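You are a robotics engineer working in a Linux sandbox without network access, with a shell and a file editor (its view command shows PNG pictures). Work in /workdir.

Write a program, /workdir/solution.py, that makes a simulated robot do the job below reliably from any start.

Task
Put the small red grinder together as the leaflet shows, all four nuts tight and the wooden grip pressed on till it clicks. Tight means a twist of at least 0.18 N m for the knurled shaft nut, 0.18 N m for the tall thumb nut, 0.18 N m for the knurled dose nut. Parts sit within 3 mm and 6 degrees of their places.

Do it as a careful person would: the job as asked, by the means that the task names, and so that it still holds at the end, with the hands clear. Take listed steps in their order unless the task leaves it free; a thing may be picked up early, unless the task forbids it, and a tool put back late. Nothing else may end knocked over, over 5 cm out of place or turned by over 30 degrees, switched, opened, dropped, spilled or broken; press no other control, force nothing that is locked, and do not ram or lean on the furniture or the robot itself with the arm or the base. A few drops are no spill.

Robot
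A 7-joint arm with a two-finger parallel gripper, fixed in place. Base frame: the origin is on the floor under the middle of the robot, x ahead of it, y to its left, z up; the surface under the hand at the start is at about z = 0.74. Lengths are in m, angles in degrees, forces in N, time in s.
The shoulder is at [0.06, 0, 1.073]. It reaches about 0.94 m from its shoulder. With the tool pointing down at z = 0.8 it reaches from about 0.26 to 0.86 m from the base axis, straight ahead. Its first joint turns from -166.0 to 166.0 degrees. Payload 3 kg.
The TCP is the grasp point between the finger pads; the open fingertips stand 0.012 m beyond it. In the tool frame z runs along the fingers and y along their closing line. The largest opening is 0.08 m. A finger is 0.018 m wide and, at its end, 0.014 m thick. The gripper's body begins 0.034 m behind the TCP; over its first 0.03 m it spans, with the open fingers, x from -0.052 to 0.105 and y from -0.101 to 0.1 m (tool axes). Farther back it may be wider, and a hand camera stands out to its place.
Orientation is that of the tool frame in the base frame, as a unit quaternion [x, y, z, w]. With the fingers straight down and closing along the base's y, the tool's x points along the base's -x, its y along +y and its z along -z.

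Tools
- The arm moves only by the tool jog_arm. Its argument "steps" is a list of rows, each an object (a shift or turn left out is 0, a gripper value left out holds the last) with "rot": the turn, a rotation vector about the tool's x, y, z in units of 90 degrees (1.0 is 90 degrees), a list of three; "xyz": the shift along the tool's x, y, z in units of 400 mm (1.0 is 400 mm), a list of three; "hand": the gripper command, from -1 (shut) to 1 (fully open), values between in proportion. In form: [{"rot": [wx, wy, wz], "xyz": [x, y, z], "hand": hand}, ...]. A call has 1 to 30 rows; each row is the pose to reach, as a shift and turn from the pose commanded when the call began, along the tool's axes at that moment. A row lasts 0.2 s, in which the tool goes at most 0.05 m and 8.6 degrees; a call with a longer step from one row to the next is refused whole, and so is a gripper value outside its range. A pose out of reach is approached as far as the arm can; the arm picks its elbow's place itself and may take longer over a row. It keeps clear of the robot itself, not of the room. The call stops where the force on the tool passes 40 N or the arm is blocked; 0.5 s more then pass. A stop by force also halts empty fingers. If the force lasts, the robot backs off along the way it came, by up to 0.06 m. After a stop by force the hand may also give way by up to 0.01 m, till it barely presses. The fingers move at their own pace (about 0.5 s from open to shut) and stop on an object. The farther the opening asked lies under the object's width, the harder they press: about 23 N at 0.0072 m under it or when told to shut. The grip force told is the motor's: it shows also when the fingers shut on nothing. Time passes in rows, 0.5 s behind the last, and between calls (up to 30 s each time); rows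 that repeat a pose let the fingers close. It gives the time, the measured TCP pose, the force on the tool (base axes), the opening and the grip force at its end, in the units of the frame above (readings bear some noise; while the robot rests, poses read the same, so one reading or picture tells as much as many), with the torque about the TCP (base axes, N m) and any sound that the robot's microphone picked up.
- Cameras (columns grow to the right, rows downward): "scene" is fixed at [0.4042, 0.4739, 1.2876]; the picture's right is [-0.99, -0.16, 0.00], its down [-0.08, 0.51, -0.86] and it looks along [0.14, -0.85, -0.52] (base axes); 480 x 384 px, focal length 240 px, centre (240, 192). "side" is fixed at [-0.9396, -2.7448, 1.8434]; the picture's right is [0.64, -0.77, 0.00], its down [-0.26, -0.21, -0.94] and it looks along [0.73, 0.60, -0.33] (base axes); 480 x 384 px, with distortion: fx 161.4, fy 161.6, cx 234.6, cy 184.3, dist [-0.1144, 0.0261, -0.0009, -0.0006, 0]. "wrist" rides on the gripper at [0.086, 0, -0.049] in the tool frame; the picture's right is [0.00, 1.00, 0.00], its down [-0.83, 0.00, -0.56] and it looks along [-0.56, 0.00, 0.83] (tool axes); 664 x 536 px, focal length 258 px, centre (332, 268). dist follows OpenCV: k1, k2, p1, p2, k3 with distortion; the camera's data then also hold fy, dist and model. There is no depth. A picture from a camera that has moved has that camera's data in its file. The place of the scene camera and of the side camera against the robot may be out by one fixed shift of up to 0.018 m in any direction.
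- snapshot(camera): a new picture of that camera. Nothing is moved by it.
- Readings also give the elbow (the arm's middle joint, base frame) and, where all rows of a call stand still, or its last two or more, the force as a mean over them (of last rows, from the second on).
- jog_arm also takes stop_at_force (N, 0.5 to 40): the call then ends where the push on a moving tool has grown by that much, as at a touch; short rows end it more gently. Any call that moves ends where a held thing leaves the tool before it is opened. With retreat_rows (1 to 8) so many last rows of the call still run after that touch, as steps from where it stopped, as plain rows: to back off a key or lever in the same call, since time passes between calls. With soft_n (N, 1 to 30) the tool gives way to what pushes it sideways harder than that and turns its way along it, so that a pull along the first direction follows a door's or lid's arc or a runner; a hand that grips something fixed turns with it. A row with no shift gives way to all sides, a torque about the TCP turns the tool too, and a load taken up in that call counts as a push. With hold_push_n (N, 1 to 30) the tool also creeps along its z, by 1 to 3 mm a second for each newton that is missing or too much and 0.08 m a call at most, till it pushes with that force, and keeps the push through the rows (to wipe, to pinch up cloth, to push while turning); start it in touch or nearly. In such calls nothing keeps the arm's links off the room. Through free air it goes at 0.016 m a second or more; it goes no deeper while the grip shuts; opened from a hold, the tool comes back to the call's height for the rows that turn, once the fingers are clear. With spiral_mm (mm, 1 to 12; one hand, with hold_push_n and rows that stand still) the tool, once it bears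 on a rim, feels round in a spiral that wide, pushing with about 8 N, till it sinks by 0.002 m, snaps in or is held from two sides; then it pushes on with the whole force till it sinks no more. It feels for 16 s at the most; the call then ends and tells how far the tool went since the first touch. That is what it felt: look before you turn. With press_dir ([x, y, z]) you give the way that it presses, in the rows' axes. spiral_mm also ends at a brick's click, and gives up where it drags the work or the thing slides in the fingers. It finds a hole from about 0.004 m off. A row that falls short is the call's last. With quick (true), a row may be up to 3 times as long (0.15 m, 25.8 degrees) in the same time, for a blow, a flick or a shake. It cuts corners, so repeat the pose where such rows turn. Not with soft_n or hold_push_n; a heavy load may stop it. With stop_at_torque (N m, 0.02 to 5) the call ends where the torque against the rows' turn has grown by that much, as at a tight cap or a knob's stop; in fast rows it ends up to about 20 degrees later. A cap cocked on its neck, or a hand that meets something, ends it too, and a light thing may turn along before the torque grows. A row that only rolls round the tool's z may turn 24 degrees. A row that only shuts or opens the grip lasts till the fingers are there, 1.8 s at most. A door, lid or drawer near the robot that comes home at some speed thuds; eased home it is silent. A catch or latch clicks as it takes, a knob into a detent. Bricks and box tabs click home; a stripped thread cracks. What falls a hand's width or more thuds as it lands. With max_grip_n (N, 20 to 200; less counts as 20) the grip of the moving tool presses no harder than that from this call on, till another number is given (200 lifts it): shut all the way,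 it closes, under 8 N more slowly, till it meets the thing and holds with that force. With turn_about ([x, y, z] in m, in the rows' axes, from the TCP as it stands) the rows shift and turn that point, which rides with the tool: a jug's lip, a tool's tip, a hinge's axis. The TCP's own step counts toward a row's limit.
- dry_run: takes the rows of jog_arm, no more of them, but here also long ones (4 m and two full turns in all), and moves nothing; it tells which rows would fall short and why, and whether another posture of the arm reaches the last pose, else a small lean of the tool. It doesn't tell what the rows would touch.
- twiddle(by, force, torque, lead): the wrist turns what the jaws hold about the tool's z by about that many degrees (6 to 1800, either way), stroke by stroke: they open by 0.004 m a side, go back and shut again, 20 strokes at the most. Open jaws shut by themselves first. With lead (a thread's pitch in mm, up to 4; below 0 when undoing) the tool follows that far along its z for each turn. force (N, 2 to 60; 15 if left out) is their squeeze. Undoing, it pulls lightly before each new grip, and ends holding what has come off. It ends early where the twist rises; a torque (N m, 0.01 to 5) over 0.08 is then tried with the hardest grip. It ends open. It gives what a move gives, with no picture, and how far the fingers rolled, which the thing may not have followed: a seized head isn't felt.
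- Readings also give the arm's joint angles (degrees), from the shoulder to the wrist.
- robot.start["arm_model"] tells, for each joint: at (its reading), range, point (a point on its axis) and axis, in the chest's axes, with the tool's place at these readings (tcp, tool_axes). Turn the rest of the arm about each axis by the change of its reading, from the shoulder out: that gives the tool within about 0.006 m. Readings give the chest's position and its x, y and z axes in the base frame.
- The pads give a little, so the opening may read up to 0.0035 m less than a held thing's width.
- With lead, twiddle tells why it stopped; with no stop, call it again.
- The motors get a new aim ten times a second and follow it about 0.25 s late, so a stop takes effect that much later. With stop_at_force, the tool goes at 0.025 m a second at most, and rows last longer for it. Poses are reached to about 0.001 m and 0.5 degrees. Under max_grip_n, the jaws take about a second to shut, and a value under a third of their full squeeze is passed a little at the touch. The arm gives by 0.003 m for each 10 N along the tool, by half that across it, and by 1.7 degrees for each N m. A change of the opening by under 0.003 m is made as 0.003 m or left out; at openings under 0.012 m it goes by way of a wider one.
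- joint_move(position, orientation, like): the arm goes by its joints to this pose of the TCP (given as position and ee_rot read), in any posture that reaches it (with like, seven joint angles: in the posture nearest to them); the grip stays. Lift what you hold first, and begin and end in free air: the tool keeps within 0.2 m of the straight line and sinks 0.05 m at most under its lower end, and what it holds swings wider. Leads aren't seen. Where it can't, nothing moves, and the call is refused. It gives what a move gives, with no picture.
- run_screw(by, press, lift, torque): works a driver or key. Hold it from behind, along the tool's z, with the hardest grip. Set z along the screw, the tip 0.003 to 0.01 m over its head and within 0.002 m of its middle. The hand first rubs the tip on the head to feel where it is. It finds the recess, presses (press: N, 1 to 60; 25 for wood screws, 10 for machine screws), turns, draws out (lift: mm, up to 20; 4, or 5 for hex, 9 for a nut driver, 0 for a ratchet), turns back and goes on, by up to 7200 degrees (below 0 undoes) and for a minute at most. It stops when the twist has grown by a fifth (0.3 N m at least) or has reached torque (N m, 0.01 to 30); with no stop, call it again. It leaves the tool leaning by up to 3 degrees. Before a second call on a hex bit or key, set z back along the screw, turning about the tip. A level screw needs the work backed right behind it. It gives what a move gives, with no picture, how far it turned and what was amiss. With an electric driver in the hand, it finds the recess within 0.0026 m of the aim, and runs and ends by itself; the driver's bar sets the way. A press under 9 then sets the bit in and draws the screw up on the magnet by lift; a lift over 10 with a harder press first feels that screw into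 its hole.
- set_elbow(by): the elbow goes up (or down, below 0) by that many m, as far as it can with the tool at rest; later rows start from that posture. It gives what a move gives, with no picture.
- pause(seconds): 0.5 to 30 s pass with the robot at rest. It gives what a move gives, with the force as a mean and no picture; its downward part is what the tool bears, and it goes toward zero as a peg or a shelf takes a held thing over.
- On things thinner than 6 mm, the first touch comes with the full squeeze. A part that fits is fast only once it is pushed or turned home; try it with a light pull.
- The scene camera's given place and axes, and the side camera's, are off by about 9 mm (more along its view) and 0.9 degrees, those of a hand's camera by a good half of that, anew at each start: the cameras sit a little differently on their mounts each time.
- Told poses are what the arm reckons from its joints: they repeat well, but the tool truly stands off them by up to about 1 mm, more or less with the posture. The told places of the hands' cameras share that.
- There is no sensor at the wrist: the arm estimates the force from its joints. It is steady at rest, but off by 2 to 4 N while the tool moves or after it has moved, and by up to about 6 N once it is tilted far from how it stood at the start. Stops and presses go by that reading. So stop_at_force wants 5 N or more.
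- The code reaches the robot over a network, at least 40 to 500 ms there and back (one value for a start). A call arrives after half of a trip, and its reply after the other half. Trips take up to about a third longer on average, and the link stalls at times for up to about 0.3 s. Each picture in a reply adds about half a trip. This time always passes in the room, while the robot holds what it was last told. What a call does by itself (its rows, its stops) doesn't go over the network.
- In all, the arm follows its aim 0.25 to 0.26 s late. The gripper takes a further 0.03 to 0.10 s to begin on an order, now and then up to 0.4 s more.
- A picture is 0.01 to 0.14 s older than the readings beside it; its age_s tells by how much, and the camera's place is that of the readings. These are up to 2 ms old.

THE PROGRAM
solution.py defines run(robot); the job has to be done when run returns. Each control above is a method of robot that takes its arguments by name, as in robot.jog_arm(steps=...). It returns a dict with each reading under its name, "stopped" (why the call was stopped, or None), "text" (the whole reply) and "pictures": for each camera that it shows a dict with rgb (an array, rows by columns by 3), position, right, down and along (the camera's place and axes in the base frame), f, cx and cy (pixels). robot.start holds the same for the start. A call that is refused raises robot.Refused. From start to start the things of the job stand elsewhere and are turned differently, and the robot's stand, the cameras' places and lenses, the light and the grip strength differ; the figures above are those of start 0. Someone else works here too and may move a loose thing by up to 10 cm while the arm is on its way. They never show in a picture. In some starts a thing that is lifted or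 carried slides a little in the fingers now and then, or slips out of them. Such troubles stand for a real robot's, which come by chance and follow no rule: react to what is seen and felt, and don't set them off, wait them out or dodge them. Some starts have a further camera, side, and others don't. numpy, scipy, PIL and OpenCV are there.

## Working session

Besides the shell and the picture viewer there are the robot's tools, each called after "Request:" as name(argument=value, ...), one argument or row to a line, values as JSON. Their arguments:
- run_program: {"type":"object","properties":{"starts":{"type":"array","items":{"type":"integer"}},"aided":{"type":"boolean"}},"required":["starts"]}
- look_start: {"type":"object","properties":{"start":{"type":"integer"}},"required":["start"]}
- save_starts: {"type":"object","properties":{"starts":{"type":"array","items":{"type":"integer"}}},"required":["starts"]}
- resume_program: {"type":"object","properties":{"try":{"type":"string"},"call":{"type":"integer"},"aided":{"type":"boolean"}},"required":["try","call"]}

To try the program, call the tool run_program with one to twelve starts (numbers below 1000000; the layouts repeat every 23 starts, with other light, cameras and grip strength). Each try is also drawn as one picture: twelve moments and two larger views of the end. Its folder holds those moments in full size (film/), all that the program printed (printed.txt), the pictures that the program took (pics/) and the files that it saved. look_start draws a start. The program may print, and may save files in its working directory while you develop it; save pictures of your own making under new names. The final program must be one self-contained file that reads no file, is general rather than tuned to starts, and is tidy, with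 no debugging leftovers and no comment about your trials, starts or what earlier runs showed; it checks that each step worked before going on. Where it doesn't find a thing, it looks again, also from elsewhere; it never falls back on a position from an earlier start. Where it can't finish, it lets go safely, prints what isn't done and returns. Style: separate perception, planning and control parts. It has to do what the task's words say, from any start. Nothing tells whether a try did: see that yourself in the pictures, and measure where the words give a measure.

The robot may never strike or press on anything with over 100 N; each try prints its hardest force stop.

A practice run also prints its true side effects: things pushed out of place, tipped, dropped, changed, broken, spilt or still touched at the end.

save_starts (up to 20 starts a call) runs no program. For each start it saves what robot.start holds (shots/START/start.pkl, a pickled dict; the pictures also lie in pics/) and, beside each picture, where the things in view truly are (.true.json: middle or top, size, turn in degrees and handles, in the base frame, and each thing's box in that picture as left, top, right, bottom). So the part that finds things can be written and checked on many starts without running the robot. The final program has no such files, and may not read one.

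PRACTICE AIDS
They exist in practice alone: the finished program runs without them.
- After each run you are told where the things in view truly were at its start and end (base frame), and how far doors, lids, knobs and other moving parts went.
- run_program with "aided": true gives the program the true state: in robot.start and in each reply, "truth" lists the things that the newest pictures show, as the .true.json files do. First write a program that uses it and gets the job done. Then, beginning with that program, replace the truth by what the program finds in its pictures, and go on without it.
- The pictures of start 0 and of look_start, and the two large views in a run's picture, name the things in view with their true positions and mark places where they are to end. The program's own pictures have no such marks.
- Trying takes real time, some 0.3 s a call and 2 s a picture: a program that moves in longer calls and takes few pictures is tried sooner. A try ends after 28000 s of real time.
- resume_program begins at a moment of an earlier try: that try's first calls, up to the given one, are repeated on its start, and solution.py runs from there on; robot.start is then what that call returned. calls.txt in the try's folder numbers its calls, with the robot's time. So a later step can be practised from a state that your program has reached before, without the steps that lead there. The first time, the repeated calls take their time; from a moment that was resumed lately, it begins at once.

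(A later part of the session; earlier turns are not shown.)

```bash
cd /workdir && cat dev/lib.py dev/t_right.py dev/build.py; cat src/g_arm.py
```

```text
import sys,glob,pickle,time,json,os
sys.path[:0]=['dev']
_src=''.join(open(f).read() for f in sorted(glob.glob('src/*.py')))
if open('dev/_all.py').read()!=_src: open(f'/tmp/_all{os.getpid()}','w').write(_src); os.system(f'cp /tmp/_all{os.getpid()} dev/_t{os.getpid()}; mv dev/_t{os.getpid()} dev/_all.py')
from _all import *
from sheet import *
np.set_printoptions(precision=3,suppress=True,linewidth=160)
def tool_of(r): return frame(r['position'],Rotation.from_quat(r['ee_rot']).as_matrix())
def draw(view,items,scale=2,box=None):
    box=box or (0,0,664,536); im=np.array(crop(view.rgb,box,scale))
    for sh,T,*lab in items:
        _,px,_=visible_outline(view,sh,T)
        for u,v in (px-box[:2]+.5)*scale-.5: cv2.circle(im,(int(round(u)),int(round(v))),1 if scale>1.9 else 0,(0,255,0),-1)
        if lab and len(px): cv2.putText(im,str(lab[0]),tuple(((px.min(0)-box[:2])*scale).astype(int)),0,0.45,(255,255,0),1)
    return Image.fromarray(im)
def load(k,run='007'):
    d=pickle.load(open(f'runs/{run}_start{k}/shots.pkl','rb')); m=Mount(); vs=[]
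    for p in d['shots']:
        v=View(p,tool_of(p['read']),p['read']['opening'],m); v.tag=p['tag']; v.truth=p.get('truth'); v.read=p['read']; vs.append(v)
    m.error=d['error']; return d,vs
class Run:
    def __init__(s,run):
        s.run=run; s.t=pickle.load(open(f'runs/{run}/trace.pkl','rb')); s.states=s.t['states']
        st=s.states[min(k for k in s.states if k!='end')] if len(s.states)>1 else s.states['end']
        s.mount=Mount(); s.mount.samples,s.mount.told,s.mount.error=st['mount']; s.body=st['things'][0][1]
        R=s.t['replies']; s.snaps=[i for i,r in enumerate(R) if r[1]=='snapshot']; s.files=sorted(glob.glob(f'runs/{run}/pics/*_wrist.png'),key=lambda f:int(os.path.basename(f).split('_')[0]))[-len(s.snaps):]
        s.numbers=[R[i][0] for i in s.snaps]
    def view(s,n):
        k=s.numbers.index(n); R=s.t['replies']; i=s.snaps[k]; p=dict(R[i][3]['pictures']['wrist']); p['rgb']=np.array(Image.open(s.files[k]).convert('RGB'))
        rd=R[i-1][3]; v=View(p,tool_of(rd),rd['opening'],s.mount); v.truth=R[i][3].get('truth'); v.read=rd; return v
    def bench(s,step):
        S=s.states[step]; K={k.name:k for k in globals().values() if isinstance(k,Kind)}
        b=Bench(S['things'][0][1]); b.things+=[Thing(K[n],p,l) for n,p,l in S['things'][1:]]; b.fitted={s:b.things[i] for s,i in zip(STEPS,S['fitted'])}; b.missing=[K[n] for n in S['missing']]
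        return b
    def chain(s): return Chain(s.t['first'])
def around(v,p,half=45):
    u=v.project(np.array([p]))[0].astype(int); return (u[0]-half,u[1]-half,u[0]+half,u[1]+half)
from t_plan import *
def topple(kind,pose):
    P=kind.shape.skin(2*MM)-kind.centre; R=pose[:3,:3]; h=lambda R:-(P@R[2]).min()
    steps=[turn(level(a)*1.5*DEG) for a in np.arange(0,360,15)*DEG]
    for _ in range(300):
        n=min((s@R for s in steps),key=h)
        if h(n)>h(R)-1e-6: break
        R=n
    return frame(np.r_[apply(pose,kind.shape.middle)[:2],TABLE])@kind.grounded(R)
CASES=[(CARRIER,180,0),(CARRIER,150,0),(RING,180,0),(SHAFT_NUT,90,0),(HOUSING,90,10),(HOUSING,180,0),(STAR,180,0),(STAR,160,20),(STAR,90,0),(PLATE,180,0),(PLATE,140,0),(SWEEPER,180,0),(SWEEPER,90,0),(DOSE_NUT,90,0),(GLASS,90,0),(GLASS,90,100),(HOPPER,60,0),(HOPPER,90,0),(GUARD,70,0),(GUARD,120,0),(SMALL_LID,150,0),(THUMB_NUT,180,0),(GRIP,180,0)]
if __name__=='__main__':
  k=int(sys.argv[1]); rng=np.random.default_rng(k)
  for c in (map(int,sys.argv[2:]) if sys.argv[2:] else range(len(CASES))):
    kind,tl,spin=CASES[c]
    d=pickle.load(open(f'runs/007_start{k}/shots.pkl','rb')); body=d['body']; F=found(k); P=Planner(Chain(d['start']))
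    for t in F: t.loose=bool(t.kind.holds)
    for step in STEPS:
        th=next(t for t in F if t.kind is step.kind and t.loose)
        if step.kind is kind: break
        th.move(body@step.seat); th.loose=False
    spot=P.spare_spot(Room(F).without(th),th)
    th.move(topple(kind,frame(spot,turn(Z*rng.uniform(0,6.28))@turn(Y*tl*DEG)@turn(Z*spin*DEG)))); out=f'{c} {kind.name}'
    for n in range(5):
        th.move(max(th.versions(),key=lambda v:v.pose[2,2]).pose)
        t0=time.time(); mv,direct=P.transfer(Room(F),th,step,body); out+=f' | {tilt(th.pose)/DEG:.0f}: '
        if mv is None: out+='NONE'; break
        out+=f"{mv.cost:.0f}[{desc(mv.pick,body)} w{mv.pick.width*1000:.0f}>{desc(mv.place,body).split()[1]} t{tilt(mv.place.thing.pose)/DEG:.0f} z{(mv.place.thing.low[2]-TABLE)*1000:.0f}] {time.time()-t0:.0f}s"
        if direct: break
        p=mv.place.thing; min(F,key=lambda t:np.linalg.norm(t.middle-mv.pick.thing.middle)).move(topple(p.kind,p.pose))
    print(out,flush=True)
"""build.py [spy] [stop=N] [resume=RUN:STEP] [extra.py]"""
import sys,glob,pickle,base64
src=''.join(open(f).read() for f in sorted(glob.glob('src/*.py')))
for a in sys.argv[1:]:
    if a=='spy': src+='\n\n'+open('dev/spy.py').read()
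    elif a.startswith('stop='): src+=f'\nSTOP={a[5:]}\n'
    elif a.startswith('resume='):
        run,step=a[7:].split(':'); S=pickle.load(open(f'runs/{run}/trace.pkl','rb'))['states'][step if step=='end' else int(step)]; S['step']=99 if step=='end' else int(step)
        src+=f'\nimport base64\nRESUME=pickle.loads(base64.b64decode({base64.b64encode(pickle.dumps(S))!r}))\n'; print('resume call',S['n'])
    else: src+='\n\n'+open(a).read()
compile(src,'solution.py','exec')
open('solution.py','w').write(src); print(len(src.splitlines()),'lines')


# ======================================================================================
# Control
# ======================================================================================

class Setback(Exception):
    """Something went otherwise than planned."""


class Impasse(Setback):
    """A setback that trying again will hardly overcome."""


class Arm:
    """The robot's controls in terms of poses."""

    def __init__(self, robot):
        self.robot = robot
        self.reading = robot.start
        self.aim = self.pose
        self.chain = Chain(robot.start)
        self.mount = Mount()
        self.sounds = []

    @property
    def pose(self):
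        return frame(self.reading["position"], Rotation.from_quat(self.reading["ee_rot"]).as_matrix())

    @property
    def joints(self):
        """The joint angles; of the two sets for the shoulder that give this posture, the usual one."""
        joints = np.radians(self.reading["joint angles"])
        if self.flipped:
            joints[:3] = wrap(joints[0] + np.pi), -joints[1], wrap(joints[2] + np.pi)
        return joints

    @property
    def flipped(self):
        return abs(self.reading["joint angles"][2]) > 100

    @property
    def opening(self):
        return self.reading["opening"]

    @property
    def halted(self):
        return bool(self.reading["stopped"]) or self.said("out of reach")

    def said(self, words):
        return words in self.reading["text"]

    def call(self, control, **arguments):
        try:
            self.reading = getattr(self.robot, control)(**arguments)
        except self.robot.Refused as refusal:
            raise Setback(f"{control} was refused: {refusal}") from refusal
        self.sounds += [self.reading["heard"]] if self.reading.get("heard") else []

    def reckon(self, aim):
        """Keeps track of the commanded pose, which the readings give only with some play."""
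        lost = self.halted or self.said("commanded pose is now the measured") or apart(aim, self.pose)[0] > 12 * MM
        self.aim = self.pose if lost else between(aim, self.pose, [0.5])[0]

    def follow(self, legs, step=35 * MM, **guards):
        """Takes the tool through the poses of each leg, resting between legs; tells whether nothing stopped it."""
        way = [self.aim]
        for leg in legs:
            poses = np.array([way[-1], *leg])
            moves = [apart(first, second) for first, second in zip(poses, poses[1:])]
            rows = np.r_[0, np.cumsum([max(shift / step, swing / (7 * DEG)) + 1e-9 for shift, swing in moves])]
            if rows[-1] * step > 0.05 * MM:
                way += [way[-1]] * 2 * (len(way) > 1)
                for place in np.interp(np.linspace(0, rows[-1], int(rows[-1]) + 2)[1:], rows, np.arange(len(rows))):
                    index = min(int(place), len(leg) - 1)
                    way.append(between(poses[index], poses[index + 1], [place - index])[0])
        for first in range(1, len(way), 30):
            poses = np.array(way[first:first + 30])
            rows = [{"xyz": (move[:3, 3] / 0.4).tolist(), "rot": (turn_vector(move) / (90 * DEG)).tolist()}
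                    for move in inverse(self.aim) @ poses]
            self.call("jog_arm", steps=rows, **guards)
            self.reckon(poses[-1])
            if self.halted:
                return False
        return True

    def raise_elbow(self, joints):
        """Brings the elbow, which drifts sideways as the tool moves, back up to where that posture has it."""
        postures, slack = self.chain.solve(self.aim[None], joints)
        planned, now = self.chain.forward(np.array([postures[0], self.joints]))[1][:, 3]
        if slack[0] > 0 and np.linalg.norm(planned - now) > 60 * MM and planned[2] > now[2] + 5 * MM:
            self.call("set_elbow", by=float(planned[2] - now[2]))
            self.reckon(self.aim)

    def take_posture(self, joints):
        self.call("joint_move", position=self.aim[:3, 3].tolist(), like=np.degrees(joints).tolist(),
                  orientation=Rotation.from_matrix(self.aim[:3, :3]).as_quat().tolist())
        self.reckon(self.aim)

    def feel(self, goal, force=6.0, step=4 * MM):
        """Moves slowly and straight toward the goal till something is in the way; tells whether it got there.

        The force is only estimated, so a touch counts once it has been felt twice.
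        """
        left = apart(self.pose, goal)[0]
        while not self.follow([[goal]], step, stop_at_force=force):
            before, left = left, apart(self.pose, goal)[0]
            if not 3 * MM < left < before - 2.5 * MM:
                break
        return apart(self.pose, goal)[0] < 2 * MM

    def search_hole(self, force):
        """Presses down and feels round in a spiral."""
        self.call("jog_arm", steps=[{}] * 3, hold_push_n=force, spiral_mm=4, press_dir=(-self.aim[2, :3]).tolist())
        self.aim = self.pose

    def twiddle(self, angle):
        """Turns a nut along its thread; tells whether it came to be tight."""
        self.call("twiddle", by=angle, force=20, torque=0.3, lead=np.sign(angle) * PITCH / MM)
        self.aim = self.pose
        return self.said("torque asked for")

    def spread(self, opening):
        self.call("jog_arm", steps=[{"hand": float(np.clip(opening / (40 * MM) - 1, -1, 1))}])

    def rest(self):
        self.call("pause", seconds=0.5)
        self.reckon(self.aim)

    def look(self):
        self.rest()
        return View(self.robot.snapshot(camera="wrist")["pictures"]["wrist"], self.pose, self.opening, self.mount)
```

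```bash
cd /workdir && cp -r src /tmp/src_ctx9 && cat src/c_view.py && sed -n 1,140p src/d_find.py
```

```text
# ======================================================================================
# Perception
# ======================================================================================

class Mount:
    """Where the wrist camera sits: as told against the tool, and how far the truth is from that."""

    def __init__(self):
        self.samples = []
        self.told = np.eye(4)
        self.error = np.eye(4)

    def note(self, tool, camera):
        self.samples.append(inverse(tool) @ camera)
        stack = np.array(self.samples)
        self.told = frame(np.median(stack[:, :3, 3], axis=0), Rotation.from_matrix(stack[:, :3, :3]).mean().as_matrix())

    @property
    def true(self):
        return self.told @ self.error


class View:
    """One picture of the wrist camera."""

    def __init__(self, picture, tool, opening, mount):
        self.focal = float(picture["f"])
        self.centre = np.array([picture["cx"], picture["cy"]]) - 0.5
        self.lens = np.array([[self.focal, 0, self.centre[0]], [0, self.focal, self.centre[1]], Z])
        self.rgb = np.ascontiguousarray(picture["rgb"], np.uint8)
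        if picture.get("dist") is not None:
            lens = self.lens @ np.diag([1, picture.get("fy", self.focal) / self.focal, 1])
            self.rgb = cv2.undistort(self.rgb, lens, np.array(picture["dist"], float), None, self.lens)
        left, _, right = np.linalg.svd(np.c_[picture["right"], picture["down"], picture["along"]])
        self.told = frame(picture["position"], left @ right)
        self.opening = opening
        self.mount = mount
        self.tints = {}
        self.masks = {}
        mount.note(tool, self.told)

    @property
    def camera(self):
        return self.told @ self.mount.error

    @property
    def tool(self):
        return self.told @ inverse(self.mount.told)

    def tones(self):
        """The picture on a scale on which grain is about even from dark to light."""
        return cv2.GaussianBlur(np.sqrt(self.rgb.astype(np.float32) + 8), (0, 0), 0.6)

    def grain(self):
        return grain_field(self.tones)

    def from_tool(self):
        """The same picture with the tool's frame for the world."""
        view = copy.copy(self)
        view.told, view.masks = self.mount.told, {}
        return view

    def pixels(self, in_camera):
        return self.focal * in_camera[..., :2] / np.maximum(in_camera[..., 2:], 1e-3) + self.centre

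    def project(self, points):
        return self.pixels(apply(inverse(self.camera), points))

    def paint(self, canvas, shape, pose):
        """Fills the shape's silhouette on the canvas."""
        for solid in shape.solids:
            points = apply(inverse(self.camera) @ pose, solid.hull())
            if points[:, 2].max() > 0.01:
                hull = cv2.convexHull(np.clip(self.pixels(points[points[:, 2] > 0.01]), -4000, 4000).astype(np.float32))
                cv2.fillConvexPoly(canvas, np.round(hull * 8).astype(np.int32), 1, shift=3)
        return canvas

    def clear(self):
        """The pixels that the hand does not cover."""
        in_sight = Shape(HAND.solids[0], *finger_blocks(self.opening, self.opening))
        hand = self.paint(np.zeros(self.rgb.shape[:2], np.uint8), in_sight, self.tool)
        reach = 5 if self.mount.error[:3, 3].any() else 51
        clear = 1 - cv2.dilate(hand, np.ones((reach, reach), np.uint8))
        clear[:3], clear[-3:], clear[:, :3], clear[:, -3:] = 0, 0, 0, 0
        return clear

    def shows(self, pixels):
        return sample(self.clear, pixels, cv2.INTER_NEAREST) > 0

    def uncovered(self, screens):
        """The pixels that neither the hand nor the given (shape, pose) pairs cover."""
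        free = self.clear.copy()
        for shape, pose in screens:
            key = shape, pose.tobytes()
            if key not in self.masks:
                self.masks[key] = np.packbits(self.paint(np.zeros_like(free), shape, pose), axis=1)
            free &= ~np.unpackbits(self.masks[key], axis=1, count=free.shape[1])
        return free

    def tint(self, name, body):
        """How well each pixel has the named colour (0 to 255), judged against that of the table's top."""
        if name not in self.tints:
            logs = np.log(cv2.GaussianBlur(self.rgb.astype(np.float32), (0, 0), 0.7) + 8)
            mix = np.float32([[0, 1, 0], [1, -1, 0], [0, -1, 1]])
            cells = np.mgrid[TOP_LOW[0] + 0.1:TOP_HIGH[0]:0.01, TOP_LOW[1]:TOP_HIGH[1]:0.01, 0:1].reshape(3, -1).T
            pixels = self.project(apply(body, cells))
            pixels = pixels[sample(self.uncovered([(BODY.shape, body)]), pixels, cv2.INTER_NEAREST) > 0]
            table = np.median((sample(logs, pixels) if len(pixels) else logs[0]) @ mix.T, axis=0)
            middle, width = np.float32(TINTS[name])
            off = cv2.transform(logs, np.c_[mix, -table - middle] / width[:, None])
            off = cv2.transform(off * off, np.ones((1, 3)))
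            self.tints[name] = (255 / (1 + off * off * off)).astype(np.uint8)
        return self.tints[name]


def sample(image, pixels, interpolation=cv2.INTER_LINEAR):
    """The image at the given pixel places; 0 outside it."""
    pixels = np.clip(pixels, -9999, 9999).astype(np.float32)
    if pixels.size == 0:
        return np.zeros(pixels.shape[:-1] + image.shape[2:], image.dtype)
    grids = [pixels] if pixels.ndim == 3 else np.array_split(pixels[None], 1 + len(pixels) // 30000, axis=1)
    values = np.hstack([cv2.remap(image, grid, None, interpolation) for grid in grids])
    return values.reshape(pixels.shape[:-1] + image.shape[2:])


def screened(points, eye, screens):
    """Which points the (shape, pose) pairs hide from the eye."""
    hidden = np.zeros(len(points), bool)
    for shape, pose in screens:
        local = inverse(pose)
        hidden |= shape.hides(apply(local, points), apply(local, eye))
    return hidden


def visible_outline(view, shape, pose, screens=(), spacing=3.0):
    """The shape's visible edge points in the camera's frame, with their pixels and picture normals."""
    placed = inverse(view.camera) @ pose
    distance = np.linalg.norm(apply(placed, shape.middle))
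    points, ways = shape.outline(inverse(placed)[:3, 3], spacing * distance / view.focal)
    in_camera = apply(placed, points)
    pixels = view.pixels(in_camera)
    ways = view.pixels(apply(placed, points + ways * 1e-4)) - pixels
    keep = view.shows(pixels) & (in_camera[:, 2] > 0.02)
    keep[keep] = ~screened(apply(pose, points[keep]), view.camera[:3, 3], screens)
    return in_camera[keep], pixels[keep], unit(np.c_[-ways[:, 1], ways[:, 0]])[keep]


def edge_offsets(view, pixels, normals, reach):
    """How far along the normals the picture's edges lie from the pixels, and how much to trust each."""
    ticks = np.arange(-reach - 1, reach + 1.01, 0.25)
    across = pixels[:, None] + ticks[:, None] * normals[:, None]
    along = np.c_[-normals[:, 1], normals[:, 0]][:, None]
    profile = sum(sample(view.tones, across + side * along, cv2.INTER_CUBIC) for side in (-1, 0, 1)) / 3
    slope = np.linalg.norm(profile[:, 4:] - profile[:, :-4], axis=2)
    ticks = ticks[3:-3]
    before, here, after = slope[:, :-2], slope[:, 1:-1], slope[:, 2:]
    merit = np.where((here >= before) & (here > after), np.minimum(here, 3), 0) * np.exp(-(ticks / reach) ** 2)
    best = np.arange(len(pixels)), merit.argmax(axis=1)
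    bend = before[best] - 2 * here[best] + after[best] - 1e-9
    offsets = ticks[best[1]] + 0.25 * np.clip(0.5 * (before[best] - after[best]) / bend, -1, 1)
    return offsets, np.clip((here[best] - 0.2) / 0.6, 0, 1) * (merit[best] > 0)


def fit(shape, pose, views, spread, reaches=(4, 2.5, 1.5), screens=(), axes=(np.eye(3),) * 2, mount_spread=None):
    """Moves the pose till the shape's edges lie on those of the views.

    spread is the doubt about the three shifts and three turns along the two sets of axes; 0 holds one fast.
    With mount_spread the camera's mount is fitted as well.
    """
    spread = np.r_[spread, np.zeros(6) if mount_spread is None else mount_spread]
    moved = np.zeros(12)
    for reach in reaches:
        slopes, offsets, trust = [], [], []
        for view in views:
            points, pixels, normals = visible_outline(view, shape, pose, screens)
            if not len(points):
                continue
            pull = view.focal / points[:, 2:] * np.c_[normals, -(normals * points[:, :2]).sum(axis=1) / points[:, 2]]
            world_pull = pull @ view.camera[:3, :3].T
            lever = apply(view.camera, points) - pose[:3, 3]
            slopes.append(np.c_[world_pull @ axes[0], np.cross(lever, world_pull) @ axes[1], -pull, -np.cross(points, pull)])
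            offset, weight = edge_offsets(view, pixels, normals, reach)
            offsets.append(offset)
            trust.append(weight)
        if not slopes:
            break
        slopes, offsets, trust = np.vstack(slopes) * spread, np.concatenate(offsets), np.concatenate(trust)
        step = np.zeros(12)
        for width in (0.8, 0.6, 0.45, 0.3, 0.25, 0.25):
            weighted = slopes.T * trust / (1 + ((offsets - slopes @ step) / (width * reach)) ** 2)
            step = np.linalg.solve(weighted @ slopes + np.eye(12), weighted @ offsets - moved)
        moved += step
        step *= spread
        pose = nudged(pose, np.r_[axes[0] @ step[:3], axes[1] @ step[3:6]])
        if mount_spread is not None:
            views[0].mount.error = views[0].mount.error @ frame(step[6:9], turn(step[9:]))
    return pose


def grain_field(tones):
    """Edge directions as doubled-angle vectors whose length saturates with contrast."""
    dx, dy = cv2.Sobel(tones, cv2.CV_32F, 1, 0, scale=0.125), cv2.Sobel(tones, cv2.CV_32F, 0, 1, scale=0.125)
    add = np.ones((1, 3), np.float32)
    xx, yy, xy = cv2.transform(dx * dx, add), cv2.transform(dy * dy, add), cv2.transform(dx * dy, add)
    return np.dstack([xx - yy, 2 * xy]) / (xx + yy + 0.3 ** 2)[..., None]


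def doubled(normals):
    return np.stack([normals[..., 0] ** 2 - normals[..., 1] ** 2, 2 * normals[..., 0] * normals[..., 1]], axis=-1)


class Chart:
    """A level grid of cells, onto which pictures are laid flat."""

    def __init__(self, pose, low, high, cell):
        self.pose = pose @ frame((low[0], low[1], 0))
        self.cell = cell
        self.size = tuple(int((top - bottom) / cell) + 1 for bottom, top in zip(low, high))

    def place(self, column, row):
        return apply(self.pose, np.stack([column, row, 0 * row], axis=-1) * self.cell)

    def window(self, middle, reach):
        """The part of the chart about a point, and the slices of its cells."""
        middle = apply(inverse(self.pose), middle)[:2]
        low = np.clip((middle - reach) // self.cell, 0, np.array(self.size) - 8).astype(int)
        high = np.clip((middle + reach) // self.cell, low + 8, self.size).astype(int)
        return (Chart(self.pose, low * self.cell, (high - 0.5) * self.cell, self.cell),
                (slice(low[1], high[1]), slice(low[0], high[0])))

    def lay(self, view, image, height):
        """The image as it would lie on the plane at that height over the chart."""
        placed = inverse(view.camera) @ shifted(self.pose, height * Z)
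        plane = np.c_[placed[:3, :2] * self.cell, placed[:3, 3]]
        flat = cv2.warpPerspective(image, view.lens @ plane, self.size, flags=cv2.INTER_LINEAR | cv2.WARP_INVERSE_MAP)
        flat[plane[2, 0] * np.arange(self.size[0]) + plane[2, 1] * np.arange(self.size[1])[:, None] < -plane[2, 2]] = 0
        return flat

    def ring_score(self, view, radius, height):
        """For each cell, how much of a circle of that radius and height shows around it."""
        grain = grain_field(self.lay(view, view.tones, height)) * self.lay(view, view.clear, height)[..., None]
        reach = int(radius / self.cell) + 3
        rows, columns = np.mgrid[-reach:reach + 1, -reach:reach + 1]
        band = np.exp(-(np.hypot(rows, columns) - radius / self.cell) ** 2)
        kernel = band / band.sum() * np.exp(2j * np.arctan2(rows, columns))
        return sum(cv2.filter2D(layer, -1, np.float32(weights), borderType=cv2.BORDER_CONSTANT)
                   for layer, weights in zip(cv2.split(grain), (kernel.real, kernel.imag)))

    def peaks(self, score, count, apart):
        """The places of the best scores that lie so far apart and come near the very best."""
        score, least = score.copy(), 0.35 * score.max()
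        for _ in range(count):
            _, best, _, (column, row) = cv2.minMaxLoc(score)
            if best <= least:
                return
            cv2.circle(score, (column, row), int(apart / self.cell), -9, -1)
            yield self.place(column, row)


def support(shape, pose, view, screens=(), spacing=3.0):
    """How well the picture bears out each visible edge point of the shape, from -1 to 1."""
    _, pixels, normals = visible_outline(view, shape, pose, screens, spacing)
    return (sample(view.grain, pixels) * doubled(normals)).sum(axis=1)


def find_body(view):
    """The grinder's pose, if the view shows its round top and the doser beside it."""
    chart = Chart(frame(TABLE * Z), (-0.4, -0.9), (0.9, 0.9), 2 * MM)
    best, found = 0.4, None
    for place in chart.peaks(chart.ring_score(view, 66.8 * MM, 145 * MM), 4, 20 * MM):
        guesses = np.array([frame(place, turn(Z * yaw * DEG)) for yaw in range(0, 360, 3)])
        scores = sweep(BODY.shape, guesses, [view], 6 * MM)
        pose = fit(BODY.shape, guesses[scores.argmax()], [view], np.r_[6 * MM, 6 * MM, 5 * MM, 0, 0, 3 * DEG],
                   (5, 4, 3, 2, 1.5))
        edges = support(BODY.shape, pose, view)
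        if edges.sum() / (len(edges) + 60) > best:
            best, found = edges.sum() / (len(edges) + 60), pose
    return found


def find_easels(body, views):
    """The two easels behind the grinder: the leaflet's faces it, the other is seen from behind."""
    found = []
    for place, yaw in (((-200, 340, 0), 0), ((-420, -120, 0), 180)):
        pose = body @ frame(np.array(place) * MM, turn(Z * yaw * DEG))
        for shift, count, swing in ((9 * MM, 8, 2 * DEG), (3 * MM, 4, 0.5 * DEG)):
            guesses = neighbours(pose, shift, count, np.arange(-6, 7) * swing)
            pose = guesses[sweep(EASEL.shape, guesses, views, shift, [(BODY.shape, body)]).argmax()]
        found.append(Thing(EASEL, pose))
    return found


def neighbours(pose, step, count, yaws):
    """The pose shifted over a level grid and turned about the upright through its origin."""
    ticks = np.arange(-count, count + 1) * step
    poses = np.array([frame(pose[:3, 3], turn(Z * yaw) @ pose[:3, :3]) for yaw in yaws]).repeat(len(ticks) ** 2, axis=0)
    poses[:, :2, 3] += np.tile(list(itertools.product(ticks, ticks)), (len(yaws), 1))
    return poses


def sweep(shape, poses, views, blur, screens=(), eye=10 * Z):
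    """How well the views bear out the shape's outline, as it shows from the eye, at each of many like poses."""
    middle = poses[len(poses) // 2]
    points, ways = shape.outline(apply(inverse(middle), eye), max(shape.span / 8, 2.5 * MM))
    points, ways = np.float32(np.c_[points, np.ones(len(points))].T), np.float32(ways.T)
    scores = np.zeros(len(poses))
    for view in views:
        onto = np.float32(view.lens @ (inverse(view.camera) @ poses)[:, :3])
        u, v, depth = (onto @ points).transpose(1, 0, 2)
        du, dv, deeper = (onto[..., :3] @ ways).transpose(1, 0, 2)
        u, v = u / np.maximum(depth, 1e-3), v / np.maximum(depth, 1e-3)
        du, dv = du - u * deeper, dv - v * deeper
        distance = np.linalg.norm(apply(middle, shape.middle) - view.camera[:3, 3])
        grain = cv2.GaussianBlur(view.grain * view.uncovered(screens)[..., None], (0, 0),
                                 0.5 * blur * view.focal / distance)
        grain = sample(grain, np.dstack([u, v]))
        match = (grain[..., 0] * (dv * dv - du * du) - grain[..., 1] * 2 * du * dv) / (du * du + dv * dv + 1e-9)
        scores += (match * (depth > 0)).mean(axis=1)
    return scores


class Search:
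    """Looks for things on a part of the table in a set of views."""

    def __init__(self, body, views, low=TOP_LOW, high=TOP_HIGH):
        self.body = body
        self.views = views
        self.chart = Chart(body, low, high, 1.6 * MM)

    def promise(self, kind, rest, known):
        """For each cell, how much it looks like the place of such a thing at that rest."""
        masks = [(thing.shape, thing.pose) for thing in known
                 if thing.kind.tint == kind.tint or thing.shape.high[2] > 40 * MM]
        height = apply(rest, kind.shape.middle)[2]
        first, second = np.zeros((2,) + self.chart.size[::-1], np.float32)
        for view in self.views:
            chart, cells = self.chart.window(view.camera[:3, 3] + 0.2 * view.camera[:3, 2], 0.27)
            tint = chart.lay(view, view.tint(kind.tint, self.body) * view.uncovered(masks), height) / np.float32(255)
            score = blurred(tint, 0.45 * kind.shape.span / chart.cell)
            rings = [chart.ring_score(view, radius, z) for radius, z in top_circles(kind, rest) if score.max() > 0.1]
            if rings:
                score *= 0.15 + np.mean(rings, axis=0)
            second[cells] = np.maximum(second[cells], np.minimum(first[cells], score))
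            first[cells] = np.maximum(first[cells], score)
        return first + second

    def best_views(self, shape, pose, screens):
        """The views that show the most of the shape, and from the nearest."""
        points = apply(pose, shape.skin(shape.span / 2))
```

```bash
cd /workdir && sed -n 140,241p src/d_find.py; cat dev/t_plan.py | head -30
```

```text
        points = apply(pose, shape.skin(shape.span / 2))
        merits = []
        for view in self.views:
            seen = view.shows(view.project(points))
            seen[seen] = ~screened(points[seen], view.camera[:3, 3], screens)
            merits.append(seen.mean() ** 3 / max(np.linalg.norm(view.camera[:3, 3] - points.mean(axis=0)), 3 * shape.span) ** 2)
        return [self.views[index] for index in np.argsort(merits)[::-1][:3] if merits[index] > 0.3 * max(merits) > 0]

    def examine(self, kind, rest, place, known):
        """Fits the thing about a place; gives its score and pose."""
        shape = kind.shape
        screens = [(thing.shape, thing.pose) for thing in known if thing.shape.high[2] > 25 * MM]
        views = self.best_views(shape, frame(place) @ rest, screens)
        if not views:
            return 0.0, None
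        lying = abs(rest[2, 2]) < 0.7
        folds = 1 if lying else kind.folds
        step = max(shape.span / 14, 1.5 * MM) * (1.4 if lying else 1)
        yaws = np.arange(0, 360 / folds, 10 if lying else 6) * DEG if folds else [0]
        beneath = [thing.shape.solids[0].bounds()[1][2] for thing in known if thing.shape.high[2] < 25 * MM
                   and thing.shape.distance(apply(inverse(thing.pose), place + MM * Z)) < 6 * MM]
        guesses = np.vstack([neighbours(frame(place + lift * Z), step, 4, yaws) @ rest
                             for lift in [0] + [share * max(beneath) for share in (0.5, 1) if beneath]])
        pose = guesses[sweep(shape, guesses, views, step).argmax()]
        pose = settle(kind, pose, views, screens, step, (3, 2.5, 2, 1.5))
        if any(overlap(shape, pose, thing) > 0.4 for thing in known):
            return 0.0, None
        return likeness(kind, pose, views, self.body, screens), pose

    def find(self, kind, known):
        """The score and pose of the best match of that kind apart from the known things."""
        best = 0.0, None
        for rest in map(kind.resting, (0, 85, 180)[:1 + kind.rolls + (kind.rolls > kind.reversible)]):
            for place in self.chart.peaks(self.promise(kind, rest, known), 4, 0.7 * kind.shape.span):
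                match = self.examine(kind, rest, place, known)
                best = max(best, match, key=lambda entry: entry[0])
                if match[0] > 0.7:
                    break
        return best


def settle(kind, pose, views, screens, doubt, reaches):
    """Fits a thing that is at rest: standing flat, lying, or leaning on something."""
    lying, leaning = abs(pose[2, 2]) < 0.7, abs(pose[2, 2]) < 0.999
    slopes = (6, 5 * bool(kind.folds)) if lying else (3, 3) if leaning else (0.7, 0.7)
    spread = np.r_[doubt, doubt, (3 if kind.rolls or leaning else 0.7) * MM, np.radians([*slopes, 5 * bool(lying or kind.folds)])]
    return fit(kind.shape, pose, views, spread, reaches, screens, [turn(Z * (heading(pose[:3, 2]) + np.pi / 2))] * 2)


def facing(pose, views, screens):
    """The housing's pose, turned by half a turn if the red arrow on its shoulder shows that it faces the other way."""
    votes = 0.0
    for view, side in itertools.product(views, (1, -1)):
        points = apply(pose, side * 31 * MM * level(np.radians([0, 22, -22])).T + 34.3 * MM * Z)
        pixels = view.project(points)
        if view.shows(pixels).all() and not screened(points, view.camera[:3, 3], [(HOUSING.shape, pose), *screens]).any():
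            redness = np.log(sample(view.rgb, pixels) + 8.0) @ [1, -1, 0]
            votes += side * (redness[0] - redness[1:].max() - 0.19)
    return pose @ frame(rotation=turn(Z * np.pi * (votes < -0.1)))


def blurred(image, width):
    shrink = max(1, int(width / 4))
    small = cv2.resize(image, None, fx=1 / shrink, fy=1 / shrink, interpolation=cv2.INTER_AREA)
    return cv2.resize(cv2.GaussianBlur(small, (0, 0), width / shrink, borderType=cv2.BORDER_CONSTANT), image.shape[::-1])


def top_circles(kind, rest):
    """The radii and heights of the level circles that show from above at that rest."""
    if abs(rest[2, 2]) < 0.9:
        return []
    end = int(rest[2, 2] > 0)
    circles = [(radii[end], solid.z[end]) for solid in kind.shape.solids
               if isinstance(solid, Round) and not solid.at.any() and "bt"[end] in solid.rims
               for radii in (solid.radius, solid.bore) if radii[end] > 0]
    return [(radius, apply(rest, z * Z)[2]) for radius, z in circles]


def overlap(shape, pose, thing):
    """The share of the shape's surface that lies within the thing or on its surface."""
    if np.linalg.norm(apply(pose, shape.middle) - thing.middle) > shape.span + thing.shape.span:
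        return 0.0
    return np.mean(thing.shape.distance(apply(inverse(thing.pose) @ pose, shape.skin(shape.span / 5))) < 0.7 * MM)


def likeness(kind, pose, views, body, screens=()):
    """How well edges, colour and texture in the views bear out such a thing at that pose; about 1 at best."""
    edges, inside, outside, texture = [], [], [], []
    for view in views:
        edges.append(support(kind.shape, pose, view, screens))
        tint = view.tint(kind.tint, body) / np.float32(255)
        silhouette = view.paint(np.zeros_like(view.clear), kind.shape, pose)
        free = view.uncovered(screens) > 0
        inside.append(tint[(silhouette > 0) & free])
        outside.append(tint[(cv2.dilate(silhouette, np.ones((7, 7))) > silhouette) & free])
        lines = np.zeros_like(silhouette)
        lines[tuple(np.round(visible_outline(view, kind.shape, pose, (), 1.0)[1]).astype(int).T[::-1])] = 1
        texture.append(np.linalg.norm(view.grain[(silhouette > cv2.dilate(lines, np.ones((3, 3)))) & free], axis=1))
    edge, inside, outside, texture = (np.concatenate(values).sum() / (len(np.concatenate(values)) + 5)
                                      for values in (edges, inside, outside, texture))
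    score = edge * (1 + 0.5 * (inside - outside)) * min(1.0, inside / 0.45)
    return score * np.interp(texture, *kind.textures[int(pose[2, 2] < 0)])
from t_comp import *
def desc(a,body):
    T=a.thing.pose@a.grasp; L=inverse(body)@T
    return f"c{a.cost:.1f} lean{np.degrees(np.arccos(-T[2,2])):.0f} o{(a.opening-a.width)*500:.0f}{'B' if a.open_way else ''}{'S' if a.held_way else ''}"
for k in map(int,sys.argv[1:] if __name__=="__main__" else []):
    d=pickle.load(open(f'runs/007_start{k}/shots.pkl','rb')); body=d['body']; F=found(k); P=Planner(Chain(d['start'])); out=[]
    for t in F:
        t.loose=bool(t.kind.holds)
    T0=time.time()
    for i,step in enumerate(STEPS):
        for th in F:
            if th.kind is step.kind and P.walled_in(Room(F),th,STEPS[:i],body):
                mv=P.aside(Room(F),th,fitting_grasps(th.kind)); out.append(f"early {th.kind.name}(aside): {mv and desc(mv.pick,body)} {time.time()-T0:.0f}s")
                if mv: th.move(th.kind.settled(mv.place.thing.pose))
    for step in STEPS:
        for n in range(4):
            t0=time.time(); th=next(t for t in F if t.kind is step.kind and t.loose)
            mv,direct=P.transfer(Room(F),th,step,body)
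            if mv is None: out.append(f"{step.kind.name}: NONE {time.time()-t0:.0f}s"); direct=True
            else: out.append(f"{mv.pick.thing.kind.name}{'' if direct else '(aside)'}: {mv.cost:.1f} [{desc(mv.pick,body)}|{desc(mv.place,body)} dz{(mv.place.thing.pose[2,3]-step.landing(body)[2,3])*1000*direct:.0f}] {time.time()-t0:.0f}s")
            if len(sys.argv)==2: print(out[-1],flush=True)
            if direct: th.move(body@step.seat); th.loose=False; break
            p=mv.place.thing; min(F,key=lambda t:np.linalg.norm(t.middle-mv.pick.thing.middle)).move(p.kind.settled(p.pose))
    if len(sys.argv)>2: print(k,f'{time.time()-T0:.0f}s',*[o for o in out if 'NONE' in o or 'aside' in o or float(o.split(': ')[1].split()[0])>9],sep='\n  ',flush=True)
```

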